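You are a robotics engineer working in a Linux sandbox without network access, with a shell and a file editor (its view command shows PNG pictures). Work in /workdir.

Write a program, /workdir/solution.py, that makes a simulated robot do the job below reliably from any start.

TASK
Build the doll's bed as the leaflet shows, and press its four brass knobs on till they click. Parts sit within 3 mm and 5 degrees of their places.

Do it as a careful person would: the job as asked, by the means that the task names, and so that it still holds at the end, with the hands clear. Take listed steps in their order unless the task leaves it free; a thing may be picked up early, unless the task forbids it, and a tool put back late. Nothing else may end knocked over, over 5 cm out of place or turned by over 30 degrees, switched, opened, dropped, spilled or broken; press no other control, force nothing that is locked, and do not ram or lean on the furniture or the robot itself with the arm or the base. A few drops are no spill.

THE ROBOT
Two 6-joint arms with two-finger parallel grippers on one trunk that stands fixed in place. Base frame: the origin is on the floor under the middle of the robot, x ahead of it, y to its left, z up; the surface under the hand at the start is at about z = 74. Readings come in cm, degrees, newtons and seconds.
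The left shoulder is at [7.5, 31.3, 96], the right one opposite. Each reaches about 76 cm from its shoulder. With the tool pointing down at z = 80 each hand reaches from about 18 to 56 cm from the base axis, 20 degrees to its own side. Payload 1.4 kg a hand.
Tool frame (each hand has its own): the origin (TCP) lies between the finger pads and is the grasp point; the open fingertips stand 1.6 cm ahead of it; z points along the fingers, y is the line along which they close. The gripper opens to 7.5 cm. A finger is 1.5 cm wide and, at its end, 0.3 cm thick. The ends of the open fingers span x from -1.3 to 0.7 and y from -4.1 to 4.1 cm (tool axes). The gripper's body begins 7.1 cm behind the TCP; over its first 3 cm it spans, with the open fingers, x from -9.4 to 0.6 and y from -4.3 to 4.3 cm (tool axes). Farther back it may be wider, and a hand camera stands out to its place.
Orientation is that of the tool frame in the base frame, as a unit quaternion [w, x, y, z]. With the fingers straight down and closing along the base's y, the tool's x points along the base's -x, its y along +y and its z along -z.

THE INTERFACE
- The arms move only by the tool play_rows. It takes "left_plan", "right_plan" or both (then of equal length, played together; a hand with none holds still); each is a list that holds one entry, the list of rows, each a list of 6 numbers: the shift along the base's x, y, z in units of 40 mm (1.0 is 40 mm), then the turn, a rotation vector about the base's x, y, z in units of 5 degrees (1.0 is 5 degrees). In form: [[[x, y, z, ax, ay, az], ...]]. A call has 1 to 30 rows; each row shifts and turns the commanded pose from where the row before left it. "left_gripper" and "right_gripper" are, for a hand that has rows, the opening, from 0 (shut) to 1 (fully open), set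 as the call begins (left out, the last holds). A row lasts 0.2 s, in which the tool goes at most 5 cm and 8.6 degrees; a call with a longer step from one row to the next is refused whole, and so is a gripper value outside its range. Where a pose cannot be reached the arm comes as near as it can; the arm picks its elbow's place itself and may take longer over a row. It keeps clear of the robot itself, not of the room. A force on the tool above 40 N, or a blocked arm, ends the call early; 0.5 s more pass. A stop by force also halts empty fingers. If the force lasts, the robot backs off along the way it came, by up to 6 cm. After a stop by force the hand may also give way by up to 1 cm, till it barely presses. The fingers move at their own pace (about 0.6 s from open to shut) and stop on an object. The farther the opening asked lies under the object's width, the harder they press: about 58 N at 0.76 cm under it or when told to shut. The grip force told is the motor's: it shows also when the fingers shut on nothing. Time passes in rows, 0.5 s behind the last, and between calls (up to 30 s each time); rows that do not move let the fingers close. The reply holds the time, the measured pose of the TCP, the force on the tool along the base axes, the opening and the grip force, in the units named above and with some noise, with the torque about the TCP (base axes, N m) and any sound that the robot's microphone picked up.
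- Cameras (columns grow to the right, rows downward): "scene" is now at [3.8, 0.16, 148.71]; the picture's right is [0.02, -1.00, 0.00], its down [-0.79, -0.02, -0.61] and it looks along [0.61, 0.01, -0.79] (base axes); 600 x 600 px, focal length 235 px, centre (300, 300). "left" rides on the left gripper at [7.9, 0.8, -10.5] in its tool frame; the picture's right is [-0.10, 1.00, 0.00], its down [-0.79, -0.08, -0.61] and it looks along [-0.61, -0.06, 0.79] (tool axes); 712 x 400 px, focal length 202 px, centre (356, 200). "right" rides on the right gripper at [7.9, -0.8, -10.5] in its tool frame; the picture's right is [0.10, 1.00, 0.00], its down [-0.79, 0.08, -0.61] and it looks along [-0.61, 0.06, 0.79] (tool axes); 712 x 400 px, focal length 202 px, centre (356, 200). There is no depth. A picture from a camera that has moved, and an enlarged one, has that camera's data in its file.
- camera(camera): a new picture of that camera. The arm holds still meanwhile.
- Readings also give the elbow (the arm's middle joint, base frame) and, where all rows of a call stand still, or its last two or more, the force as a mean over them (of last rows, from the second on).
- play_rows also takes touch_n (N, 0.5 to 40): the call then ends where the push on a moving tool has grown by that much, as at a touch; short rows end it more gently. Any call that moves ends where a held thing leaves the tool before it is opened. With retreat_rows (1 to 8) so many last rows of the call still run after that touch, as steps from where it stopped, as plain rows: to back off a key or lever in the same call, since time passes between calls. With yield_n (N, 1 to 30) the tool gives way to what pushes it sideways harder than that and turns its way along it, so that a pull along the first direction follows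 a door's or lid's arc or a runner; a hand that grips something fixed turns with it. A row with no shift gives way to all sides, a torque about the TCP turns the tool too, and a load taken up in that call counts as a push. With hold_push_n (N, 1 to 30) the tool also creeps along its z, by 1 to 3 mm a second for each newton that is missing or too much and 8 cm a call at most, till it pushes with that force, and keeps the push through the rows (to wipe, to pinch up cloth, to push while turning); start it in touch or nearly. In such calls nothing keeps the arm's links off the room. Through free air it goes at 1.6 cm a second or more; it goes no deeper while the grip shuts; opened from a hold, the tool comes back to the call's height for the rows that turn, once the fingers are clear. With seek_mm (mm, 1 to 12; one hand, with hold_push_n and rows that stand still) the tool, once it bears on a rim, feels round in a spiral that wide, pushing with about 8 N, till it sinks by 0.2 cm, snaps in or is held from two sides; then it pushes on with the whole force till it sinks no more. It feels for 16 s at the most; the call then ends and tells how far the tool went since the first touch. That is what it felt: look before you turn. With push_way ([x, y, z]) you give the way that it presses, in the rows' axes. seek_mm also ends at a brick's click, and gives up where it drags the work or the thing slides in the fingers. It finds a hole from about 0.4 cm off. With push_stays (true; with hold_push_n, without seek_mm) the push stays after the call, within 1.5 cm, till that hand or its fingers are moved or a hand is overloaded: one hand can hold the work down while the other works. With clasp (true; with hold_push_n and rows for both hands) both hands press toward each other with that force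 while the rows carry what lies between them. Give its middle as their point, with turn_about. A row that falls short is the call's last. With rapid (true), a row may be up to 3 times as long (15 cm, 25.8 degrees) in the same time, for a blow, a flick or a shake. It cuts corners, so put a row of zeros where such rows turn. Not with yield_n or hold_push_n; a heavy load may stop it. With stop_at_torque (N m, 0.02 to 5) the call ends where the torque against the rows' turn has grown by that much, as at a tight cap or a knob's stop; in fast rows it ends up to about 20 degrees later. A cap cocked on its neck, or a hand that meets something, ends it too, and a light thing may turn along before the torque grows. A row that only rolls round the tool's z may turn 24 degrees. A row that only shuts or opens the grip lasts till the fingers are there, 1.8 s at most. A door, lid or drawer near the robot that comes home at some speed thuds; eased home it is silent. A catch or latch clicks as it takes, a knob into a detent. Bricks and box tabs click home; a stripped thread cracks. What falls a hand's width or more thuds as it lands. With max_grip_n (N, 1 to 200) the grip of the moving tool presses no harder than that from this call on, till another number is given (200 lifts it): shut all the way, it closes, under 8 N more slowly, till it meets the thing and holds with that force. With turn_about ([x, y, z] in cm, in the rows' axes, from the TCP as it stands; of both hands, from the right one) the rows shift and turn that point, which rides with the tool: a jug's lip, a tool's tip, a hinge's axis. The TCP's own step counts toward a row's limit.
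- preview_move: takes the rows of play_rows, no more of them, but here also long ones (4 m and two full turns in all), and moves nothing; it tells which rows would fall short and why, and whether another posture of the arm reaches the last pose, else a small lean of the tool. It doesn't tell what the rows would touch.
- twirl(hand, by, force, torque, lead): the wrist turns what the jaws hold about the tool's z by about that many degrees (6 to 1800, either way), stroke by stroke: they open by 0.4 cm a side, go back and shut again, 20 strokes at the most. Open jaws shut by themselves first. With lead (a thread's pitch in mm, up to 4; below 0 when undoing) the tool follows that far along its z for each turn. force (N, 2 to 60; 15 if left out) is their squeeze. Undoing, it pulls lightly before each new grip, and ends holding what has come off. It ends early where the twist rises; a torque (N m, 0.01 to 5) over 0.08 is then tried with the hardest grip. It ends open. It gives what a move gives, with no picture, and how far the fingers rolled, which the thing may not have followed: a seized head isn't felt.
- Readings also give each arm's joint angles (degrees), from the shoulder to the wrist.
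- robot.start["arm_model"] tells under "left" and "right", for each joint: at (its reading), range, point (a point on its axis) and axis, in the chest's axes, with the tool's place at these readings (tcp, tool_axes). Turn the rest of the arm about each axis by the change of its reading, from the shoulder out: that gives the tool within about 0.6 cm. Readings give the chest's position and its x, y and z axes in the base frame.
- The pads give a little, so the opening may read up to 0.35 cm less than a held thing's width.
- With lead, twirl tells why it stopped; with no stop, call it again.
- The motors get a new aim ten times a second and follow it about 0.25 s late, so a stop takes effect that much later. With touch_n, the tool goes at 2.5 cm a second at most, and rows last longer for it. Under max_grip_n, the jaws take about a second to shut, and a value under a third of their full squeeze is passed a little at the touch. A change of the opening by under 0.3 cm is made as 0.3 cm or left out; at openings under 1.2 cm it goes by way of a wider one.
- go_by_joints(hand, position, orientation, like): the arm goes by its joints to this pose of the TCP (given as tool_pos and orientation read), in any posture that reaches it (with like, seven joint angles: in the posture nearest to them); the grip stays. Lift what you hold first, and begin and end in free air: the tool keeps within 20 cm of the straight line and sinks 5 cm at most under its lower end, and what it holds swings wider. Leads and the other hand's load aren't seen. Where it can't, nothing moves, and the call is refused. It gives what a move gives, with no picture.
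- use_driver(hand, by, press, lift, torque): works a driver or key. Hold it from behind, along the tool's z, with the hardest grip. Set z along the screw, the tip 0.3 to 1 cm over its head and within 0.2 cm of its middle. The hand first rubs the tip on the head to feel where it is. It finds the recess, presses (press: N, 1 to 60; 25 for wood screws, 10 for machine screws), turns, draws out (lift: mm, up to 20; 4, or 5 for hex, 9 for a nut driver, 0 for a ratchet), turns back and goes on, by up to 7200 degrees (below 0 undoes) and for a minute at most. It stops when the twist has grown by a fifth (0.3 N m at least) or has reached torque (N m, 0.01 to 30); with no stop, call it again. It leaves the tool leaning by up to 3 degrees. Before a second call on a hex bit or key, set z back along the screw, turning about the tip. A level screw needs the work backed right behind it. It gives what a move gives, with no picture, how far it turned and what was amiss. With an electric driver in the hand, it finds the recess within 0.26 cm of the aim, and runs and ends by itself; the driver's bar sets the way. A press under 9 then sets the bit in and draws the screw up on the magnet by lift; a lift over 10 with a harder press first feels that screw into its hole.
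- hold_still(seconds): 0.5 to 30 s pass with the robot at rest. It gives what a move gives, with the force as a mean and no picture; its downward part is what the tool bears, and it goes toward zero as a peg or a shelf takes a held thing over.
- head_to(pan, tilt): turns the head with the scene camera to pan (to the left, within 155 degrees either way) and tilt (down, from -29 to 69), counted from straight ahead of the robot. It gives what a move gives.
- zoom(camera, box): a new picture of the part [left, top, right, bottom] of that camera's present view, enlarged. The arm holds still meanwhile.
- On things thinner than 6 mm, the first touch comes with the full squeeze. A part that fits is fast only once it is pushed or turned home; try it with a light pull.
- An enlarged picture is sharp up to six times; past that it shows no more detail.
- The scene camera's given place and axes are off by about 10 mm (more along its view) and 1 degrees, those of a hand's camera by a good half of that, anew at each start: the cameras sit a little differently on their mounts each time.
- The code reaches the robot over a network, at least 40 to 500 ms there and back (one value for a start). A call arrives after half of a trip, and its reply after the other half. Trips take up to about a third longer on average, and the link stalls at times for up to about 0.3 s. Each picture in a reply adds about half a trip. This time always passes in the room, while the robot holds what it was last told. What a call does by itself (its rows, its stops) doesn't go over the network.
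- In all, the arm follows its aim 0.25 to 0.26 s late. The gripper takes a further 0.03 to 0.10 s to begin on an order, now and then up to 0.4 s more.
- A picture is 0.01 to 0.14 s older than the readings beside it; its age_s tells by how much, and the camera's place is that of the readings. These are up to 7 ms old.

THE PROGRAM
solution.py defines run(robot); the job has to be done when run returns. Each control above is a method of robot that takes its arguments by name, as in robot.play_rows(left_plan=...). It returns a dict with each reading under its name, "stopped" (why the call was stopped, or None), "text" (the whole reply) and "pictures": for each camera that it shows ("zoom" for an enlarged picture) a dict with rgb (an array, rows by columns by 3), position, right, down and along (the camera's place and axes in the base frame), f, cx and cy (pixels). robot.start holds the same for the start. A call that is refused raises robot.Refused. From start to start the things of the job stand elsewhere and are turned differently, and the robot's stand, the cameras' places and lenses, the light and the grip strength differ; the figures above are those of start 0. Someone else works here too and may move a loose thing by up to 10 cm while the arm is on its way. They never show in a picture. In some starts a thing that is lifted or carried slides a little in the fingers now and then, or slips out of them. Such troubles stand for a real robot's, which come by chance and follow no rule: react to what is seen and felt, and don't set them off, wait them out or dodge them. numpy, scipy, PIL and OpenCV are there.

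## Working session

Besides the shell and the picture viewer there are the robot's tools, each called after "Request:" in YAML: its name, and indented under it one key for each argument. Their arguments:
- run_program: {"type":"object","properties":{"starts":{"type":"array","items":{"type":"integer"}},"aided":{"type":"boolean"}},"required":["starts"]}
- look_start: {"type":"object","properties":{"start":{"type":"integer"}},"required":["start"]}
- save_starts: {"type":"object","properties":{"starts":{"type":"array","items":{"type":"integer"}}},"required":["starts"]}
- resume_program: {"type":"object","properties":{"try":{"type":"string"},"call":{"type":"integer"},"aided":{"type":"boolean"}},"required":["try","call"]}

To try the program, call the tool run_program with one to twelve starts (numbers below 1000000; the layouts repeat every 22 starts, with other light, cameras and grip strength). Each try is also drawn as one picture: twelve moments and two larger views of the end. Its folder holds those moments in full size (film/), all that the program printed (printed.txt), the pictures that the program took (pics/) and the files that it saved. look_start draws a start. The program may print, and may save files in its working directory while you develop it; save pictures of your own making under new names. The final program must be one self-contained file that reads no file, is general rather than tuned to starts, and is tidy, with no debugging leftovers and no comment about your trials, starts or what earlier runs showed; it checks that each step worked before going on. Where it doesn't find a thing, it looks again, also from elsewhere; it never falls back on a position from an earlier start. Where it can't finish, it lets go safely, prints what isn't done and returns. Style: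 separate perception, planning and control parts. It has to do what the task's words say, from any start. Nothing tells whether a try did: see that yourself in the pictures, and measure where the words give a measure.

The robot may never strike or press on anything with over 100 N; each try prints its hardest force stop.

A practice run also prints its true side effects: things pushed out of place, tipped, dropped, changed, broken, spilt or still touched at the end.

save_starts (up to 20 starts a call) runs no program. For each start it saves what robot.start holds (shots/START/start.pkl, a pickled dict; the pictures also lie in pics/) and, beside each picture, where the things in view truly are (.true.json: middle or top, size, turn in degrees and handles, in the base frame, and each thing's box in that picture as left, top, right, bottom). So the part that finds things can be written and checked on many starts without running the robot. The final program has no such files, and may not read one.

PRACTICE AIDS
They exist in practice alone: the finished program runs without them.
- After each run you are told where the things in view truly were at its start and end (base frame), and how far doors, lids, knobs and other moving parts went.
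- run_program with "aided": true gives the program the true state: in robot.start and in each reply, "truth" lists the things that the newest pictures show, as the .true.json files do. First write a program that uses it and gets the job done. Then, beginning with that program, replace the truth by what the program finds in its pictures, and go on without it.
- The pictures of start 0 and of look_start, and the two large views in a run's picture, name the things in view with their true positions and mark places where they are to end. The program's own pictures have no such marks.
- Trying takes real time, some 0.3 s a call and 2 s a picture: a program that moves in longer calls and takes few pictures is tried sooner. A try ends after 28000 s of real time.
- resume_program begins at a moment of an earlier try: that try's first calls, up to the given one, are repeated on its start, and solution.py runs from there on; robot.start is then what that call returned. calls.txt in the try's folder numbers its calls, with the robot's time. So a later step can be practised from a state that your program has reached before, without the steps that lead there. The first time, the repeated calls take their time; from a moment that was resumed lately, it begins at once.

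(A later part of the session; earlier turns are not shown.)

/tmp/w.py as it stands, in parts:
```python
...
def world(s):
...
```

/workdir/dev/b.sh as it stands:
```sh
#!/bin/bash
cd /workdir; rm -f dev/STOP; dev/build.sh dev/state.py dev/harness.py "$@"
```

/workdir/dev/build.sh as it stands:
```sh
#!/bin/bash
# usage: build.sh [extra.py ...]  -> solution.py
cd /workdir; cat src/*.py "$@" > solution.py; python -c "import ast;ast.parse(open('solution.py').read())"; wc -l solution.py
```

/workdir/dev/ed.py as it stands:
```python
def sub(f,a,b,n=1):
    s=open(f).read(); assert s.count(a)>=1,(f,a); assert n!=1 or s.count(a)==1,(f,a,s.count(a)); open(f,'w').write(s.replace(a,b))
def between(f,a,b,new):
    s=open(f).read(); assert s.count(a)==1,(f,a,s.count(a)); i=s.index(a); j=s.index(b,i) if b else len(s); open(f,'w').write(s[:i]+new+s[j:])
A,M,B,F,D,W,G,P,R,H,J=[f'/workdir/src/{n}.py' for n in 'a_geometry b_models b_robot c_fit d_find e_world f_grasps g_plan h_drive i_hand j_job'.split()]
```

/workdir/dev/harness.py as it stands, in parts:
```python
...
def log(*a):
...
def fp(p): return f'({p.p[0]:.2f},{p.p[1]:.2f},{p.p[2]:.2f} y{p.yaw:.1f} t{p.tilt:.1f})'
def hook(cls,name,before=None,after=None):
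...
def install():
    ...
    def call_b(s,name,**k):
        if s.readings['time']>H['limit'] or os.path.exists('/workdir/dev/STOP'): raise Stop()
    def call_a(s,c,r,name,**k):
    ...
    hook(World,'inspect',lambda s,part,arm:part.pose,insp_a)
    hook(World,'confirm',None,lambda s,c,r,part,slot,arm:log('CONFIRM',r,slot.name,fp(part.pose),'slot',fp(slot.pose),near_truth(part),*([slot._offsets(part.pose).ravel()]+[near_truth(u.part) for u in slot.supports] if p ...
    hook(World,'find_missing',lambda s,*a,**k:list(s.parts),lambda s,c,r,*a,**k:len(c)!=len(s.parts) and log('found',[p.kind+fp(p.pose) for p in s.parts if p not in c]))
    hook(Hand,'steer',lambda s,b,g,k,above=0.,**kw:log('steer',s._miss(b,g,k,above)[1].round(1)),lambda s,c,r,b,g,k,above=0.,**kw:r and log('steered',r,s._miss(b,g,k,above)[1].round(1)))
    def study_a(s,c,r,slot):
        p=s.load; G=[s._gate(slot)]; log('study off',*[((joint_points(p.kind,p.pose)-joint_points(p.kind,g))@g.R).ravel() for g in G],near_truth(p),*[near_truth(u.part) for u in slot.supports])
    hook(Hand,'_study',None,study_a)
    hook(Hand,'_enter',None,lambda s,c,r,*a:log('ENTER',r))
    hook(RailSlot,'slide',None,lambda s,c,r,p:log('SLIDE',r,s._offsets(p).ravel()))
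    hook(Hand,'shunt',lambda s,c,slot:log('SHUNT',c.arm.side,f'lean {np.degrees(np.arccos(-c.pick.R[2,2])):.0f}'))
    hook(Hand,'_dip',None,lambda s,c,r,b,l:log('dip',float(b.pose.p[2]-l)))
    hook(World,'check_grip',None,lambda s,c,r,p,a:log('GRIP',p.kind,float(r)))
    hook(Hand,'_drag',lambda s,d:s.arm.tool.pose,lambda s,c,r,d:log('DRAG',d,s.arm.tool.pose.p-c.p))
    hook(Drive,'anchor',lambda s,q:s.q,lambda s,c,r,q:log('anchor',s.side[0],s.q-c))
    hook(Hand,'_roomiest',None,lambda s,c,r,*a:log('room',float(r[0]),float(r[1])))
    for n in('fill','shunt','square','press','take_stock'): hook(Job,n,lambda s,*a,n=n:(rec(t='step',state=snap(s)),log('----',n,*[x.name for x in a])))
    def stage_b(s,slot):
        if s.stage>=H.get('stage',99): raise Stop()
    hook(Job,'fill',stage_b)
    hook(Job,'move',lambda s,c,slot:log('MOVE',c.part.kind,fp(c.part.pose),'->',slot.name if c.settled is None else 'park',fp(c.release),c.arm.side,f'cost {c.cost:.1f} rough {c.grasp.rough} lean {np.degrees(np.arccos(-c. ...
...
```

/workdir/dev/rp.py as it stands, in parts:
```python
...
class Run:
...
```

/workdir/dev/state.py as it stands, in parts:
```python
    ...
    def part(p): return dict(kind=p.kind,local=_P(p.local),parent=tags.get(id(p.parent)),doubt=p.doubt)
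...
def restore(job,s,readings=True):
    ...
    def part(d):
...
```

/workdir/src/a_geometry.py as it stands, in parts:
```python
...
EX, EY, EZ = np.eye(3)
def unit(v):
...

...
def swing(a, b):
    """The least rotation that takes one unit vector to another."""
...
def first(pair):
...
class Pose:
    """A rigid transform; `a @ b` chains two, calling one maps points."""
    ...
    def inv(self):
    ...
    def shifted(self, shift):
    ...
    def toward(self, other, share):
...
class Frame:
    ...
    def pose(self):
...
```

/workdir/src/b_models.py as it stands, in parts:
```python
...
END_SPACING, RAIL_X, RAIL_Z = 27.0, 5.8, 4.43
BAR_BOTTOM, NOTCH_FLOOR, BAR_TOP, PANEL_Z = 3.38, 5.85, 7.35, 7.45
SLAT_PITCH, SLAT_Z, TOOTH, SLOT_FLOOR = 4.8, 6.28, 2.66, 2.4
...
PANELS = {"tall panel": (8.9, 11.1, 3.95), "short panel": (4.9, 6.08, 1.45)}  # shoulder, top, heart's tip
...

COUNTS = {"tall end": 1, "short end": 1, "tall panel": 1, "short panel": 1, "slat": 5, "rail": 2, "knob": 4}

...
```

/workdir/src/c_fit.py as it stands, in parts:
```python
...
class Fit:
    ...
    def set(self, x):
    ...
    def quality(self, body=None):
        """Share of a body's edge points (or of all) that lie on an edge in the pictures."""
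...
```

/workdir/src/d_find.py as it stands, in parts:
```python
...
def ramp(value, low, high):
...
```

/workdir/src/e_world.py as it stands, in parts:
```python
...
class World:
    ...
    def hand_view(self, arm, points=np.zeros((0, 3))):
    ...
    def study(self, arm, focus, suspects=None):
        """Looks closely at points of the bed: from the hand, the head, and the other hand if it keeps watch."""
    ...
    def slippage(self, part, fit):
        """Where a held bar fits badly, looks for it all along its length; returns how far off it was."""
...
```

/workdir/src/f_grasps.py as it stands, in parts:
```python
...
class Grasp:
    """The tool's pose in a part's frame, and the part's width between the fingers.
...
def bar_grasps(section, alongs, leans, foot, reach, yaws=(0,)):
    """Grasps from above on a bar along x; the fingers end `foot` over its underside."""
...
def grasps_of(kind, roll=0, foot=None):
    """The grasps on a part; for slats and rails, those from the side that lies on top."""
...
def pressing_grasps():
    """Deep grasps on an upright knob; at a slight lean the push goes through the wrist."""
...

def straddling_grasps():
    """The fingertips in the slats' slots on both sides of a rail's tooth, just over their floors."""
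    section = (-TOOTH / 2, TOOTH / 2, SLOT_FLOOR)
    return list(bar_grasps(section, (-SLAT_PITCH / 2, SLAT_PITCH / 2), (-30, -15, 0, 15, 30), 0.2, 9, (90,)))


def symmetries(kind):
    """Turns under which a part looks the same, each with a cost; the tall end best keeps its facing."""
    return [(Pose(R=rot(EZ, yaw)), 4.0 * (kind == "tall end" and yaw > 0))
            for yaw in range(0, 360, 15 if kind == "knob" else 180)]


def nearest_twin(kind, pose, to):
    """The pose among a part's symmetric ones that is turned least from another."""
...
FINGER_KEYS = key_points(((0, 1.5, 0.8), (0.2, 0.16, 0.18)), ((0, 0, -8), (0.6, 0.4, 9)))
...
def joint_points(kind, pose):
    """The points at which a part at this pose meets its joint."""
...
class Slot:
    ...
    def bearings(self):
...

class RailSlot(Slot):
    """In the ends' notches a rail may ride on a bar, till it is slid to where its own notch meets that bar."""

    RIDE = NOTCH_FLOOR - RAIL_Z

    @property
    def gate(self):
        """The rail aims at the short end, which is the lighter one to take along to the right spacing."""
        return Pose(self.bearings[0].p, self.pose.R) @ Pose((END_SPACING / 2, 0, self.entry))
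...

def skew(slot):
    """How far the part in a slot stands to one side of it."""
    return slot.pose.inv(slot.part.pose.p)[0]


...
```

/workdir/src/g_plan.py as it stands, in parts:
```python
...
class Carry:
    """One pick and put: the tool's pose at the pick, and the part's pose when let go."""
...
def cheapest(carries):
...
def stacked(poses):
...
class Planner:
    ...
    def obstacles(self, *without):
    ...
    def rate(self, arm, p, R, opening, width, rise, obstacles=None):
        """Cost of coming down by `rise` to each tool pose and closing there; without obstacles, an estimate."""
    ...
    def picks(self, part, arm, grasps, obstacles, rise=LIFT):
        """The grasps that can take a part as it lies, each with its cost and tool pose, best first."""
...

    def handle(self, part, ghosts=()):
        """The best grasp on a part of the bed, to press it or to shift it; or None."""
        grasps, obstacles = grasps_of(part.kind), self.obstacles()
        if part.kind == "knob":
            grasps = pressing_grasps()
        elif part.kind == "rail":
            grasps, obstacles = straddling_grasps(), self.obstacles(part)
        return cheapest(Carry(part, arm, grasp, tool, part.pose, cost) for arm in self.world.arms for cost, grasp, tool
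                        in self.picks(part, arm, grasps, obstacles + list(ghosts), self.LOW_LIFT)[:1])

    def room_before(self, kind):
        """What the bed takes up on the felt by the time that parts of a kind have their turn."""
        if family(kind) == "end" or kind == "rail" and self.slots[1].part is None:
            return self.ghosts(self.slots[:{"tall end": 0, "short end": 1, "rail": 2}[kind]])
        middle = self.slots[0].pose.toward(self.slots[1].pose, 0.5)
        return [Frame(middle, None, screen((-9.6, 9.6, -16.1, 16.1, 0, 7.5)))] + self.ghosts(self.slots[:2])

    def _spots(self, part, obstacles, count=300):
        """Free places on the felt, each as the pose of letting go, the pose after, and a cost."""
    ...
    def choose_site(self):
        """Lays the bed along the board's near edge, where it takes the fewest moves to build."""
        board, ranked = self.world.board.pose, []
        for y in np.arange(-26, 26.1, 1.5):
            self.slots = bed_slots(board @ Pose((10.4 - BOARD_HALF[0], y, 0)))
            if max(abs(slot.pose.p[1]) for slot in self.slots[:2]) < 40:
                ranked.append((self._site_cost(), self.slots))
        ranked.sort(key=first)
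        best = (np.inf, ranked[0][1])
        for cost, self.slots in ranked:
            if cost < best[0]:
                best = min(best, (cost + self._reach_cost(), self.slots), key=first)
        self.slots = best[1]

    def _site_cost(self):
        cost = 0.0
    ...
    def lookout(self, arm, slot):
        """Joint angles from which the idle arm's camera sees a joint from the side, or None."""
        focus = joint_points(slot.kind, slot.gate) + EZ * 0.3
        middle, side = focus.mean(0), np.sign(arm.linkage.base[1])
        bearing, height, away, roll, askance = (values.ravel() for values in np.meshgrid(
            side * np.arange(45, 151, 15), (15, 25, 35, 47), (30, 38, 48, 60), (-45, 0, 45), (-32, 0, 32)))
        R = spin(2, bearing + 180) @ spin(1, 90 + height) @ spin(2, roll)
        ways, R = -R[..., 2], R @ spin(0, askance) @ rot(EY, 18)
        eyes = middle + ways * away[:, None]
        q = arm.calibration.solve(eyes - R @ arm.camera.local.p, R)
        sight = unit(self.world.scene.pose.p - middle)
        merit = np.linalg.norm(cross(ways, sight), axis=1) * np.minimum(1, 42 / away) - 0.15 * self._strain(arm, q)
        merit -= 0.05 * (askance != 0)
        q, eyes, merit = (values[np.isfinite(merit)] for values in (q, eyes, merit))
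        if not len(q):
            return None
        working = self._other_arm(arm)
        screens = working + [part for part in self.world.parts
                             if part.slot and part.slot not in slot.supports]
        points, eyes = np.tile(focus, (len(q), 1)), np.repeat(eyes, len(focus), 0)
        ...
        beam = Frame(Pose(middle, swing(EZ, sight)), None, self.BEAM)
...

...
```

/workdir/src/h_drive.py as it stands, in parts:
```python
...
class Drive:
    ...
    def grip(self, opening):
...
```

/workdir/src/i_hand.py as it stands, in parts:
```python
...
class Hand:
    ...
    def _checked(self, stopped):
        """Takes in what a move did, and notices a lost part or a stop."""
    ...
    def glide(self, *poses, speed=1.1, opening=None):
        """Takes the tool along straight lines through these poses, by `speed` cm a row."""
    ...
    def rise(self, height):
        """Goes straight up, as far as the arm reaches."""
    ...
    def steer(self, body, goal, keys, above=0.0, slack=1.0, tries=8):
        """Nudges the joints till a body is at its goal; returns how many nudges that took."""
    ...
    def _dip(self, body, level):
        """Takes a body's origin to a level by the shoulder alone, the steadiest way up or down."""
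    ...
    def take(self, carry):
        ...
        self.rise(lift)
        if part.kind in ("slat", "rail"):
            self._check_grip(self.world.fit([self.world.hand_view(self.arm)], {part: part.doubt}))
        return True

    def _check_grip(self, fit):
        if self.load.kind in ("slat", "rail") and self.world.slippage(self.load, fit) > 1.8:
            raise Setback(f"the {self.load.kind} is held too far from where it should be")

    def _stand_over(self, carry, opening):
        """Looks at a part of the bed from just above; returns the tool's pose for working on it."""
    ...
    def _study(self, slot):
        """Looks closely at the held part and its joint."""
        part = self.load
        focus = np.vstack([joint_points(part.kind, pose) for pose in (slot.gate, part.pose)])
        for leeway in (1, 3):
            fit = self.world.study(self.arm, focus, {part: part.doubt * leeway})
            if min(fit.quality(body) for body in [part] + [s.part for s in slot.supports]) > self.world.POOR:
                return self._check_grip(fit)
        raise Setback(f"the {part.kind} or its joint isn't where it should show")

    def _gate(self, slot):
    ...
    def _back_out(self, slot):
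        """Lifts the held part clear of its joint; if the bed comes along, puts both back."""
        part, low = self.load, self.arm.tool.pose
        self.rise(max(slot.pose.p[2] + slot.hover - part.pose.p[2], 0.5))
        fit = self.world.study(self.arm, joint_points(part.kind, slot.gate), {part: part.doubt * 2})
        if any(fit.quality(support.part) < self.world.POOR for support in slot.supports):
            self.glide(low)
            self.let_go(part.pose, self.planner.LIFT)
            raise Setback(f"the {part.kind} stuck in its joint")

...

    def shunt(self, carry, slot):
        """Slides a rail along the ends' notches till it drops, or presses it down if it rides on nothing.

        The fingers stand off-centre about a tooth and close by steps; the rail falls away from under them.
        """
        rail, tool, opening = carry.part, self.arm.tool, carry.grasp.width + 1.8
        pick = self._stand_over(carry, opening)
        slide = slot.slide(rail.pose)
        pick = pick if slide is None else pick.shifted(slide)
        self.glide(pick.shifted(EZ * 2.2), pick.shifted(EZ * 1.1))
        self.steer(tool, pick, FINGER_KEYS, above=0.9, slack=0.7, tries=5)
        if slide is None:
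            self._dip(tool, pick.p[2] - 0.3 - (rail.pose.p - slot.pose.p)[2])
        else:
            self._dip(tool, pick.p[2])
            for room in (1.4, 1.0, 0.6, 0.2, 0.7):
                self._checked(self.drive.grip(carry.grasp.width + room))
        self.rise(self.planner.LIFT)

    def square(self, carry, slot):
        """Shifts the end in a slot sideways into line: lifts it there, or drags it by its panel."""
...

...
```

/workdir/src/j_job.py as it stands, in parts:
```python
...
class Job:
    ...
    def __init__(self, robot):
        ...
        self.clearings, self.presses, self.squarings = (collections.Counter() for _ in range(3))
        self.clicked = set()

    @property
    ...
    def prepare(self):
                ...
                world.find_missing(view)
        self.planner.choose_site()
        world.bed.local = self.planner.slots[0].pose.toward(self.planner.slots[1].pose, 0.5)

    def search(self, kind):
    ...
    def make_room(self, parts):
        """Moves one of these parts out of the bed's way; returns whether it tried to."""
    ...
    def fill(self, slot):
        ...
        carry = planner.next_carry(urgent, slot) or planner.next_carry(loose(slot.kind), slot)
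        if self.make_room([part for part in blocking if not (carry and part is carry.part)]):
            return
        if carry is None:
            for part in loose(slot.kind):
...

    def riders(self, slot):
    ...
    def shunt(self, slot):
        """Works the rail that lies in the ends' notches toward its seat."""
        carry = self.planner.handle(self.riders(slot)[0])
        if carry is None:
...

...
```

```bash
cd /workdir && cat > /tmp/e4.py <<'E'
import sys; sys.path.insert(0,'/workdir/dev')
from ed import *
between(G,'def straddling_grasps():','def symmetries(kind):','''def shunting_grasps(hitch):
    """The fingertips about the top of a rail's tooth: in the slats' slots, or else beside it near the hitch."""
    if hitch is None or hitch.axis == 0:
        section, alongs, yaws = (-TOOTH / 2, TOOTH / 2, SLOT_FLOOR), (-0.5, 0.5), (90, 270)
    else:
        section, alongs, yaws = (-0.6, 0.6, SLOT_FLOOR - 0.6), (3 * hitch.joint - 1.5,), (0, 180)
    return list(bar_grasps(section, np.multiply(alongs, SLAT_PITCH), (-30, -15, 0, 15, 30), 0.2, 9, yaws))


def flat_on_pads(local):
    """The nearest pose, in the tool frame, in which a plate lies flat between the pads."""
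    normal = local.R[:, 1] * np.sign(local.R[1, 1])
    R = swing(normal, EY)
    return Pose(R @ local.p * (1, 0, 1), R @ local.R)


''')
between(G,'class RailSlot(Slot):','def skew(slot):','''Hitch = collections.namedtuple("Hitch", "joint axis side")


class RailSlot(Slot):
    """A rail may ride on an end's bar, till it is shunted along or across to where their notches meet."""

    RIDE = NOTCH_FLOOR - RAIL_Z

    def __init__(self, *arguments):
        super().__init__(*arguments)
        self.shunts = collections.Counter()

    @property
    def gate(self):
        """The rail aims at the short end, which is the lighter one to take along to the right spacing."""
        return Pose(self.bearings[0].p, self.pose.R) @ Pose((END_SPACING / 2, 0, self.entry))

    def _offsets(self, pose):
        """How far a rail's joints with the short and the tall end are from their seats."""
        seat = self.pose
        joints = joint_points(self.kind, nearest_twin(self.kind, pose, seat))[::-1]
        return (joints - [bearing.p for bearing in self.bearings]) @ seat.R

    def stances(self, pose):
        offsets, stances = self._offsets(pose), [Pose()]
        for rides in np.array([(0, 1), (1, 0), (1, 1)]):
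            short, tall = np.c_[np.full(2, offsets[:, 0].mean()), rides * offsets[:, 1], rides * self.RIDE]
            stances.append(Pose((short + tall) / 2, swing(EX, unit(tall - short + EX * END_SPACING))))
        return [nearest_twin(self.kind, self.pose @ stance, pose) for stance in stances]

    def guides(self, pose):
        return pose.tilt < 15 and bool(np.all(np.abs(self._offsets(pose) - EZ * self.RIDE / 2) < (2.5, 1.0, 1.2)))

    def hitch(self, pose, axes=(0, 1)):
        """How a rail is most likely off on the first bar that it rides on, or None; bevels guide it across."""
        for joint, offset in enumerate(self._offsets(pose)):
            if offset[2] > self.RIDE - 0.35:
                return max((Hitch(joint, axis, side) for axis in axes for side in (-1, 1)),
                           key=lambda way: way.side * offset[way.axis] - 0.08 * way.axis - 0.15 * self.shunts[way])
        return None

    def shunt(self, pose, hitch):
        """The shift that takes a rail from a hitch to a little past its seat; counts as a try."""
        self.shunts[hitch] += 1
        off = hitch.side * self._offsets(pose)[hitch.joint, hitch.axis]
        return -hitch.side * np.clip(off + 0.3, 0.3, 0.6) * self.pose.R[:, hitch.axis]


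''')
between(P,'    def handle(self, part, ghosts=()):','    def room_before(self','''    def handle(self, part, ghosts=()):
        """The best grasp on a part of the bed, to press it or to shift it; or None."""
        grasps = pressing_grasps() if part.kind == "knob" else grasps_of(part.kind)
        return cheapest(Carry(part, arm, grasp, tool, part.pose, cost) for arm in self.world.arms for cost, grasp, tool
                        in self.picks(part, arm, grasps, self.obstacles() + list(ghosts), self.LOW_LIFT)[:1])

    def straddle(self, rail, slot):
        """The best stand for the fingers about a rail that has to be shunted to its seat; or None."""
        grasps, carries = shunting_grasps(slot.hitch(rail.pose)), []
        tools = [nearest_twin(rail.kind, rail.pose, slot.pose) @ grasp.local for grasp in grasps]
        width = grasps[0].width
        for arm in self.world.arms:
            costs = self.rate(arm, *stacked(tools), width + 2 * self.PLAY, width, self.LOW_LIFT, self.obstacles(rail))
            carries += [Carry(rail, arm, grasp, tool, rail.pose, cost + grasp.cost)
                        for grasp, tool, cost in zip(grasps, tools, costs) if np.isfinite(cost)]
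        return cheapest(carries)

''')
sub(P,'''        merit -= 0.05 * (askance != 0)
''','''        merit -= 0.05 * (askance != 0)
        if slot.kind in PANELS:  # seen squarely, a plate doesn't show how it is turned
            merit -= 0.36 * ramp(np.abs(ways @ slot.pose.R[:, 1]), 0.7, 1)
''')
between(H,'    def shunt(self, carry, slot):','    def square(self, carry, slot):','''    def shunt(self, carry, slot):
        """Shifts a rail on the ends' bars till it drops, or presses it down if it rides on nothing.

        The fingers stand off-centre about a tooth and close by steps; the rail falls away from under them.
        """
        rail, tool, opening = carry.part, self.arm.tool, carry.grasp.width + 1.8
        pick = self._stand_over(carry, opening)
        hitch = slot.hitch(rail.pose, [np.argmax(np.abs(pick.R[:, 1] @ slot.pose.R))])
        pick = pick.shifted(slot.shunt(rail.pose, hitch)) if hitch else pick
        self.glide(pick.shifted(EZ * 2.4), pick.shifted(EZ * 1.4))
        self.steer(tool, pick, FINGER_KEYS, above=1.2, slack=0.7, tries=5)
        if hitch:
            self._dip(tool, pick.p[2])
            for room in (1.4, 1.0, 0.6, 0.2, 0.7):
                self._checked(self.drive.grip(carry.grasp.width + room))
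        else:
            self._dip(tool, pick.p[2] - 0.3 - (rail.pose.p - slot.pose.p)[2])
        self.rise(self.planner.LIFT)

''')
sub(H,'''        part, low = self.load, self.arm.tool.pose
        self.rise(max(slot.pose.p[2] + slot.hover - part.pose.p[2], 0.5))
        fit = self.world.study(self.arm, joint_points(part.kind, slot.gate), {part: part.doubt * 2})
        if any(fit.quality(support.part) < self.world.POOR for support in slot.supports):
''','''        part, low = self.load, self.arm.tool.pose
        height = part.pose.p[2] - slot.pose.p[2]
        self.rise(max(slot.hover - height, 0.5))
        fit = self.world.study(self.arm, joint_points(part.kind, slot.gate), {part: part.doubt * 2})
        if height < slot.entry and any(fit.quality(support.part) < self.world.POOR for support in slot.supports):
''')
sub(H,'''        part = self.load
        focus = np.vstack([joint_points(part.kind, pose) for pose in (slot.gate, part.pose)])
''','''        part = self.load
        if part.family == "panel":
            part.local = flat_on_pads(part.local)
        focus = np.vstack([joint_points(part.kind, pose) for pose in (slot.gate, part.pose)])
''')
sub(H,'''        if part.kind in ("slat", "rail"):
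            self._check_grip(self.world.fit([self.world.hand_view(self.arm)], {part: part.doubt}))
        return True

    def _check_grip(self, fit):
        if self.load.kind in ("slat", "rail") and self.world.slippage(self.load, fit) > 1.8:
''','''        if part.kind in BARS:
            self._check_grip(self.world.fit([self.world.hand_view(self.arm)], {part: part.doubt}))
        return True

    def _check_grip(self, fit):
        if self.load.kind in BARS and self.world.slippage(self.load, fit) > 1.8:
''')
sub(H,'''                return self._check_grip(fit)
''','''                self._check_grip(fit)
                return
''')
sub(J,'carry = self.planner.handle(self.riders(slot)[0])','carry = self.planner.straddle(self.riders(slot)[0], slot)')
sub(M,'''COUNTS = {''','''BARS = ("slat", "rail")
COUNTS = {''')
for f in (D,W,G,P,H,J):
    s=open(f).read(); open(f,'w').write(s.replace('in ("slat", "rail")','in BARS'))
sub(J,'''        self.planner.choose_site()
        world.bed.local = self.planner.slots[0].pose.toward(self.planner.slots[1].pose, 0.5)
''','''        self.planner.choose_site()
''')
sub(P,'''        self.slots = best[1]
''','''        self.slots = best[1]
        self.world.bed.local = self.slots[0].pose.toward(self.slots[1].pose, 0.5)
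''')
sub(J,'''        if self.make_room([part for part in blocking if not (carry and part is carry.part)]):
            return
''','''        blocking = [part for part in blocking if not (carry and part is carry.part)]
        if self.make_room(blocking):
            return
        if blocking and self.stage == 0 and not self.resited:
            self.resited = True
            planner.choose_site()
            return
''')
sub(J,'''        self.clicked = set()
''','''        self.clicked, self.resited = set(), False
''')
sub('dev/harness.py',"""    hook(RailSlot,'slide',None,lambda s,c,r,p:log('SLIDE',r,s._offsets(p).ravel()))""","""    hook(RailSlot,'shunt',None,lambda s,c,r,p,h:log('SLIDE',tuple(map(int,h)),r,s._offsets(p).ravel()))""")
sub('dev/harness.py',"""    hook(World,'check_grip',None,lambda s,c,r,p,a:log('GRIP',p.kind,float(r)))""","""    hook(World,'slippage',None,lambda s,c,r,p,f:r and log('GRIP',p.kind,float(r)))
    hook(Planner,'choose_site',None,lambda s,c,r:log('SITE',fp(s.world.bed.pose)))""")
E
python /tmp/e4.py; head -20 src/a_geometry.py; cat dev/mock.py | head -50; cat dev/dryall.sh; grep -n "choose_site\|bed.local" dev/*.py
```

```text
"""Builds the doll's bed: two ends, two rails, five slats, two heart panels, four knobs.

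Lengths are in cm and angles in degrees unless a name says otherwise.
Sections: geometry, models, perception, planning, control, the job.
"""
import collections
import contextlib
import itertools

import cv2
import numpy as np
from scipy import ndimage, optimize, sparse
from scipy.spatial import ConvexHull
from scipy.spatial.transform import Rotation

cv2.setNumThreads(1)

# ======================================================================================
# Geometry
# ======================================================================================
"""Runs solution.py (with harness) on a kinematic mock with blind, trusting perception."""
import sys,os; sys.path.insert(0,'/workdir/dev')
import dry as D, numpy as np, pickle, json
s=int(sys.argv[1]); os.makedirs('/tmp/mock',exist_ok=True); os.chdir('/tmp/mock')
G={'__name__':'sol'}; exec(compile(open('/workdir/solution.py').read(),'/workdir/solution.py','exec'),G); globals().update(G)
st=pickle.load(open(f'/workdir/shots/{s}/start.pkl','rb')); rng=np.random.default_rng(0)
class Mock:
    Refused=RuntimeError
    def __init__(m):
        m.start=st; m.r={k:v for k,v in st.items() if k not in('pictures','arm_model')}; m.L={h:Linkage(st['arm_model'][h],st['chest position']) for h in('left','right')}
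        m.q={h:L.from_reading(st[h+'_joint angles']) for h,L in m.L.items()}; m.cmd={h:m.L[h].pose(m.q[h]) for h in m.L}
    def to(m,h,pose):
        m.cmd[h]=pose; a=m.L[h].solve(pose.p,pose.R); assert np.isfinite(a).all(),'unreachable aim'
        F=Drive.FRICTION+Drive.FRICTION_BY_LOAD*np.abs(np.r_[0,m.L[h].levers(m.q[h]),0])+rng.normal(size=6)*Drive.SCATTER*.7; a=a-Drive.DROOP; m.q[h]=np.clip(m.q[h],a-F,a+F)
    def rep(m,dt,**k):
        m.r['time']+=dt
        for h,L in m.L.items():
            p=L.pose(m.q[h]); x,y,z,w=Rotation.from_matrix(p.R).as_quat(); a=np.zeros(7); a[L.LISTED]=m.q[h]*L.signs+L.UPRIGHT
            m.r.update({h+'_tool_pos':p.p.round(2),h+'_orientation':[w,x,y,z],h+'_joint angles':a.round(1)})
        return {**m.r,'text':'','stopped':None,**k}
    def go_by_joints(m,hand,position,orientation,like):
        w,x,y,z=orientation; m.to(hand,Pose(position,Rotation.from_quat([x,y,z,w]).as_matrix())); return m.rep(1)
    def play_rows(m,**k):
        h='left' if 'left_plan' in k else 'right'; rows=k[h+'_plan'][0]; assert len(rows)<=30
        for r in np.array(rows):
            assert norm(r[:3])*4<=5 and norm(r[3:])*5<=8.6,r
            m.to(h,Pose(m.cmd[h].p+r[:3]*4,rot_vec(np.radians(r[3:]*5))@m.cmd[h].R))
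        if h+'_gripper' in k: m.r[h+'_width']=k[h+'_gripper']*7.5 or m.width
        return m.rep(.2*len(rows)+.7,text='heard: snap' if m.pressing else '')
    def camera(m,camera): return m.rep(.2,pictures={camera:dict(st['pictures'][camera])})
    def zoom(m,camera,box):
        p=dict(st['pictures'][camera]); H_,W_=p['rgb'].shape[:2]; assert 0<=box[0]<box[2]<=W_ and 0<=box[1]<box[3]<=H_,box
        z=W_/(box[2]-box[0]); p.update(f=p['f']*z,cx=(p['cx']-box[0])*z,cy=(p['cy']-box[1])*z); return m.rep(.2,pictures={'zoom':p})
M=Mock(); M.pressing=False; M.last=np.zeros(6)
Fit.quality=lambda s,b=None:1.; Fit.search=lambda s,**k:1.
def refine(s,r=None): s.covariance=np.eye(len(s.x))*.1; return s
Fit.refine=refine; Finder.identify=Finder.weigh=lambda s,k,p,*a:(1.,p); Finder.find=lambda *a,**k:[]; G['felt_colour']=lambda *a:np.zeros(3)
def first_survey(W):
    T=D.true_world(s); W.board.local=Pose(T.board.pose.p,T.board.pose.R); W.parts=[Part(p.kind,Pose(p.pose.p,p.pose.R)) for p in T.parts]; W.holder=Part('holder',Pose(T.holder.pose.p,T.holder.pose.R)); return True
World.first_survey=first_survey; World.survey=lambda W:None
oc=Hand._close_on
def cl(h,part,grasp,pick): M.width=grasp.width; oc(h,part,grasp,pick)
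Hand._close_on=cl
ob=Drive.bearing_down
def bd(d,q,n): M.pressing=n>12; return ob(d,q,n)*0
Drive.bearing_down=bd; og=Drive.grip
def gr(d,o): M.pressing=False; return og(d,o)
Drive.grip=gr; op=Hand.press
def pr(h,c,e): M.width=2.2; op(h,c,e)
Hand.press=pr; oc2=World.confirm
cd /workdir; (python dev/dry.py 0 1 2 3 4 5 6 7 8 9 > /tmp/o1 2>&1 &  python dev/dry.py 10 11 12 13 14 15 16 17 18 19 > /tmp/o2 2>&1; wait); cat /tmp/o1 /tmp/o2
dev/dry.py:41:    W=true_world(s); P=Planner(W); t0=time.time(); P.choose_site(); log=[f'{s} n{len(W.parts)} y{P.slots[0].pose.p[1]-13.5:.0f} {time.time()-t0:.0f}s']; n=[0]
dev/harness.py:85:    hook(Planner,'choose_site',None,lambda s,c,r:log('SITE',fp(s.world.bed.pose)))
dev/state.py:9:    return dict(scene=_P(W.scene.local),board=_P(W.board.local),bed=_P(W.bed.local),felt={cams[id(k)]:v for k,v in W.felt.items()},
dev/state.py:18:    W.scene.local,W.board.local,W.bed.local=(Pose(*s[k]) for k in('scene','board','bed')); W.felt={cams[k]:v for k,v in s['felt'].items()}
```

```bash
cd /workdir && python - <<'E'
import sys; sys.path.insert(0,'/workdir/dev')
from ed import *
sub(H,'''        self.glide(pick.shifted(EZ * 2.4), pick.shifted(EZ * 1.4))
        self.steer(tool, pick, FINGER_KEYS, above=1.2, slack=0.7, tries=5)''','''        self.glide(pick.shifted(EZ * 2.2), pick.shifted(EZ * 1.1))
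        self.steer(tool, pick, FINGER_KEYS, above=0.9, slack=0.7, tries=5)''')
E
cat > /tmp/t6.py <<'E'
import sys; sys.path.insert(0,'/workdir/dev')
from rp import *
for name in ['025_start%d'%k for k in (53,44,45,47,48,50,51,57,58,61,63)]:
    r=Run(name); st=[x for x in r.R if x['t']=='step']; done=set()
    for s in st:
        restore(r.job,s['state']); J_=r.job; P=J_.planner
        E=[sl for sl in P.slots if sl.part is None]
        if E and E[0].kind=='rail' and J_.riders(E[0]) and E[0].name not in done:
            done.add(E[0].name); slot=E[0]; rail=J_.riders(slot)[0]; out=[]
            for h in (None,Hitch(0,1,1),Hitch(1,1,1)):
                slot.hitch=lambda p,axes=None,h=h:h
                c=P.straddle(rail,slot); out.append(c and (c.arm.side[0],round(float(c.cost),1),round(np.degrees(np.arccos(-c.pick.R[2,2]))),slot.pose.inv(c.pick.p).round(1).tolist()))
            del slot.hitch
            print(name[-2:],slot.name[:4],tuple(map(int,slot.hitch(rail.pose) or ())),out)
E
python /tmp/t6.py; dev/b.sh; python dev/mock.py 3 | tail -3; python dev/mock.py 14 | tail -3
```

```text
53 far  (0, 1, 1) [('l', 1.0, 28, [2.5, 0.6, 5.8]), ('r', 1.6, 30, [-7.7, 0.1, 5.2]), None]
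44 far  (0, 0, 1) [('r', 0.5, 15, [-2.2, 0.4, 5.1]), ('r', 0.9, 3, [-7.2, -0.0, 4.6]), ('l', 1.3, 18, [7.8, -0.0, 4.0])]
45 far  (1, 0, 1) [('r', 0.9, 30, [-2.6, 0.6, 4.9]), ('r', 1.4, 18, [-7.8, -0.0, 4.1]), ('r', 2.5, 33, [6.8, -0.0, 4.8])]
45 near (1, 0, 1) [('r', 0.1, 3, [-2.5, 0.2, 4.8]), ('r', 0.6, 3, [-7.5, 0.0, 3.9]), ('l', 0.9, 12, [7.5, 0.0, 4.8])]
47 far  (0, 1, 1) [('r', 0.9, 29, [-2.2, 0.7, 5.2]), ('r', 1.9, 27, [-7.7, 0.1, 4.9]), None]
47 near (0, 0, 1) [('r', 0.3, 15, [-2.1, 0.4, 5.8]), ('r', 0.7, 0, [-7.2, -0.0, 5.1]), ('l', 0.8, 15, [7.9, -0.0, 5.2])]
48 near (0, 0, 1) [('r', 0.1, 3, [-2.2, 0.2, 5.0]), ('r', 0.6, 3, [-7.2, -0.0, 4.7]), ('l', 0.9, 3, [7.6, -0.0, 3.9])]
50 far  (1, 0, 1) [('l', 0.5, 15, [2.2, 0.4, 5.1]), ('r', 1.0, 18, [-7.8, -0.0, 4.0]), ('l', 1.0, 12, [7.5, -0.1, 4.8])]
51 near (1, 0, 1) [('r', 0.1, 3, [-2.6, 0.2, 4.9]), ('r', 0.6, 3, [-7.5, -0.0, 4.0]), ('l', 0.8, 3, [7.3, -0.0, 4.8])]
57 far  (1, 0, 1) [('r', 0.2, 3, [-2.6, 0.2, 4.9]), ('r', 0.7, 3, [-7.5, 0.0, 4.0]), ('r', 1.3, 33, [6.4, 0.0, 4.8])]
61 far  (0, 0, -1) [('r', 1.0, 30, [-2.4, 0.6, 5.7]), ('r', 1.5, 30, [-7.8, -0.1, 5.1]), None]
63 far  (0, 0, -1) [('r', 1.0, 30, [-2.3, 0.6, 5.2]), ('r', 1.7, 27, [-7.8, -0.0, 4.9]), ('l', 2.2, 18, [7.6, -0.0, 4.1])]
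3256 solution.py
undone [] calls 785 pics 408 real 21 cpu 22
undone [] calls 797 pics 414 real 21 cpu 22
```

```bash
cd /workdir && bash dev/dryall.sh | cut -c1-200
```

```text
0 n15 y-5 3s ckR5 ckR5 ckR5 eL1 eR2 _L4 rR1/1 rL2/0 sL1 sL3 sL2 sL1 _L5 sL1 pR1 pR0 kR3/1 kR1/0 kR1/0 _R5 kR1/0 = 21 11s
1 n15 y-6 3s ckR4 ckR5 eL2 eR1 _L5 rR2/1 rL3/0 sL1 _L6 sR3 sL1 sL2 sL9~ pR2 pR1 _R6 kR3/5 kR2/1 kR1/0 kR2/0 = 20 10s
2 n15 y-7 3s ckR4 ckR3 ckR5 ckR5 eL2 eR2 _L5 rR2/1 rL3/0 sL1 _L5 sR2 sL1 sL2 sL3 pR2 pR0 kR3/5 kR1/1 kR1/0 kR1/0 = 21 10s
3 n15 y0 3s csL4 csL6 ckR4 ckR5 eL2 eR3 _L5 rR2/1 rL2/0 sL1 sL2 sL1 sL1 sL6~ pR2 pR1 _R5 kR3/2 kR1/2 kR3/0 kR1/0 = 21 10s
4 n15 y-12 3s csR4 ckR6 eL2 eR1 rR2/0 rL3/0 sR1 _L3 sR1 sL1 sL3 sL2 pR1 pR0 _R5 kR3/3 kR1/0 _R6 kR1/0 _R6 kR1/0 = 21 11s
5 n15 y6 2s csL5 ckR5 ckR5 eL1 eL2 rL2/1 rL1/0 sL1 sL1 sL1 sL1 sL2 pR4 pR1 kR3/0 kR1/1 kR2/0 kL3/0 = 18 8s
6 n15 y2 3s csL6 ckR7 ckR4 eL1 eR2 rL2/1 rL6~/0 sL1 sL1 sL1 sL1 sL1 pR2 pR0 kR3/1 _R4 kR1/1 kR3/0 _R7 kR1/0 = 20 10s
7 n15 y-6 3s csR4 ckL8 ckL6 eL1 eR1 rR1/0 rL2/0 sL1 sR1 sL1 sL1 sL6~ pR1 pR0 _L5 kL2/2 _R4 kR1/0 kL1/0 _R5 kR1/0 = 21 11s
8 n14 y-18 2s csR3 ckR5 ckR5 eR2 eR1 rR1/0 rR1/0 sL1 sR1 sL2 sR3 sL6~ pR1 pR1 kR3/3 kR1/0 _L6 kL1/0 = 18 7s
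9 n15 y0 2s csL5 ckR8~ ckR4 eL2 eR1 _L5 rR2/1 rL2/0 sL1 sL2 sL1 sL1 sL2 pR2 pR1 _R6 kR3/2 _R4 kR1/2 kR3/0 _R5 kR1/0 = 22 9s
10 n15 y-12 3s ceR4 ckR5 ckR7 eL2 eR1 rR2/0 rL3/0 sL1 _L3 sR1 sL1 _L4 sR1 sL5~ pR1 pR0 kR3/3 kR1/0 _R5 kR1/0 _R6 kR1/0 = 22 13s
11 n15 y0 2s ckL6 ckL5 ckR5 ckR4 eL1 eR3 rL3/1 rL1/0 sL1 sL1 sL1 sL1 sL6~ pR2 pR0 kL3/1 kR1/0 kL1/0 kR1/0 = 19 8s
12 n15 y-8 3s csL5 ckR9~ ckR6 ckR5 eL2 eR1 _L5 rR1/1 rL4/0 sL1 _L5 sR2 sL1 sL2 sL6 pR2 pR0 kR4/5 _R5 kR1/1 kR1/0 _R3 kR1/0 = 23 12s
13 n15 y-12 3s csR3 ckL5 ckR8 ckL7 eL2 eR1 rR2/0 rL3/0 sL1 sR0 sL1 sL3 sL5~ pR1 pR0 kR3/3 _R4 kR1/0 kL1/0 kL2/0 = 20 11s
14 n15 y5 2s csL4 ckR5 ckR5 eL2 eR2 _L6 rL3/2 rL2/1 sL1 sL1 sL1 sL1 sL2 pR3 pR1 _R18 _L10~ kL2/2 kR1/3 kR1/0 _R4 kR0/0 = 22 10s
15 n15 y6 3s csR6 csL7 csL10~ eL2 eR1 rL2/1 rR5~/0 sL0 sR0 sL0 sL1 sL1 pR4 pR0 kR3/0 kR2/1 _R4 kL1/0 kR1/0 = 19 10s
16 n14 y-16 2s ckR4 ckR4 ckR5 eR2 eR1 rR1/0 rR1/0 sL1 sR2 sL1 _L4 sR1 sL6~ pR1 pR1 kR3/3 kR1/0 kR1/0 = 18 9s
17 n15 y-2 3s ckR4 ckR3 eL2 eR2 _L5 rR2/1 rL2/0 sL1 sL2 sL1 sL1 sL2 pR2 pR0 kR3/3 kR1/1 kR2/0 _R3 kR1/0 = 19 9s
18 n15 y2 3s csL6 ckR3 ckR5 eL2 eR2 _L5 rR2/2 rL2/0 sL1 sL1 sL1 sL1 sL6~ pR3 pR1 _R11 kL2/2 kR1/2 kR3/0 kR1/0 = 20 10s
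19 n15 y0 2s ckR4 ckR4 ckR5 eL2 eR2 _L5 rR2/1 _L5 rL1/0 sL1 sL2 sL1 sL2 sL4 pR2 pR1 kR3/2 _R4 kR1/2 kR2/0 _R5 kR1/0 = 22 8s
```

```bash
cd /workdir && python - <<'E'
import sys; sys.path.insert(0,'/workdir/dev')
from ed import *
between(G,'def shunting_grasps(hitch):','def flat_on_pads','''def shunting_grasps(hitch):
    """The fingertips about the top of a rail's tooth: in the slats' slots, or else beside it near the hitch."""
    leans, teeth = (-30, -15, 0, 15, 30), np.array([-0.5, 0.5]) * SLAT_PITCH
    if hitch is None or hitch.axis == 0:
        return list(bar_grasps((-TOOTH / 2, TOOTH / 2, SLOT_FLOOR), teeth, leans, 0.2, 9, (90, 270)))
    return [Grasp(grasp.local, grasp.width, grasp.cost + cost) for share, cost in ((3, 0), (1, 3))
            for grasp in bar_grasps((-0.6, 0.6, SLOT_FLOOR), [share * teeth[hitch.joint]], leans, -0.4, 9, (0, 180))]


''')
E
python /tmp/t6.py | grep -E "^(53|47 far|61)"; dev/b.sh; cp -r src bak/src_0440
```

```text
53 far  (0, 1, 1) [('l', 1.0, 28, [2.5, 0.6, 5.8]), ('r', 1.6, 30, [-7.7, 0.1, 5.2]), None]
47 far  (0, 1, 1) [('r', 0.9, 29, [-2.2, 0.7, 5.2]), ('r', 1.9, 27, [-7.7, 0.1, 4.9]), None]
61 far  (0, 0, -1) [('r', 1.0, 30, [-2.4, 0.6, 5.7]), ('r', 1.5, 30, [-7.8, -0.1, 5.1]), ('r', 5.0, 30, [2.1, -0.0, 5.1])]
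3256 solution.py
```

```bash
cd /workdir && python - <<'E'
import sys; sys.path.insert(0,'/workdir/dev')
from ed import *
between(G,'def shunting_grasps(hitch):','def flat_on_pads','''def shunting_grasps(hitch):
    """The fingertips about the top of a rail's tooth, each grasp list with its own width, the most useful first.

    They stand in the slats' slots to push along, and beside the rail near the hitch to push across.
    """
    leans, teeth = (-30, -15, 0, 15, 30, 42), np.array([-0.5, 0.5]) * SLAT_PITCH
    for share in (3, 1) if hitch and hitch.axis else ():
        yield list(bar_grasps((-0.6, 0.6, SLOT_FLOOR), [share * teeth[hitch.joint]], leans, -0.4, 9, (0, 180)))
    yield list(bar_grasps((-TOOTH / 2, TOOTH / 2, SLOT_FLOOR), teeth, leans[:-1], 0.2, 9, (90, 270)))


''')
sub(G,'''    """The fingertips about the top of a rail's tooth, each grasp list with its own width, the most useful first.

    They stand in the slats' slots to push along, and beside the rail near the hitch to push across.''','''    """Sets of grasps about the top of a rail's tooth, the most useful set first.

    The fingertips stand beside the rail near the hitch to push across, and in the slats' slots to push along.''')
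between(P,'    def straddle(self, rail, slot):','    def room_before(self','''    def straddle(self, rail, slot):
        """The best stand for the fingers about a rail that has to be shunted to its seat; or None."""
        pose, obstacles = nearest_twin(rail.kind, rail.pose, slot.pose), self.obstacles(rail)
        for grasps in shunting_grasps(slot.hitch(pose)):
            tools, width, carries = [pose @ grasp.local for grasp in grasps], grasps[0].width, []
            for arm in self.world.arms:
                costs = self.rate(arm, *stacked(tools), width + 2 * self.PLAY, width, self.LOW_LIFT, obstacles)
                carries += [Carry(rail, arm, grasp, tool, rail.pose, cost + grasp.cost)
                            for grasp, tool, cost in zip(grasps, tools, costs) if np.isfinite(cost)]
            if carries:
                return cheapest(carries)
        return None

''')
E
python /tmp/t6.py | grep -E "^(53|47 far|61|45 far)"; dev/b.sh; cp src/*.py bak/src_0440/; python dev/mock.py 5 | tail -1
```

```text
53 far  (0, 1, 1) [('l', 1.0, 28, [2.5, 0.6, 5.8]), ('r', 1.6, 30, [-7.7, 0.1, 5.2]), ('l', 1.0, 28, [2.5, 0.6, 5.8])]
45 far  (1, 0, 1) [('r', 0.9, 30, [-2.6, 0.6, 4.9]), ('r', 1.4, 18, [-7.8, -0.0, 4.1]), ('r', 2.5, 33, [6.8, -0.0, 4.8])]
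47 far  (0, 1, 1) [('r', 0.9, 29, [-2.2, 0.7, 5.2]), ('r', 1.9, 27, [-7.7, 0.1, 4.9]), ('r', 0.9, 29, [-2.2, 0.7, 5.2])]
61 far  (0, 0, -1) [('r', 1.0, 30, [-2.4, 0.6, 5.7]), ('r', 1.5, 30, [-7.8, -0.1, 5.1]), ('r', 5.1, 42, [6.4, -0.0, 5.0])]
3260 solution.py
undone [] calls 748 pics 413 real 12 cpu 13
```

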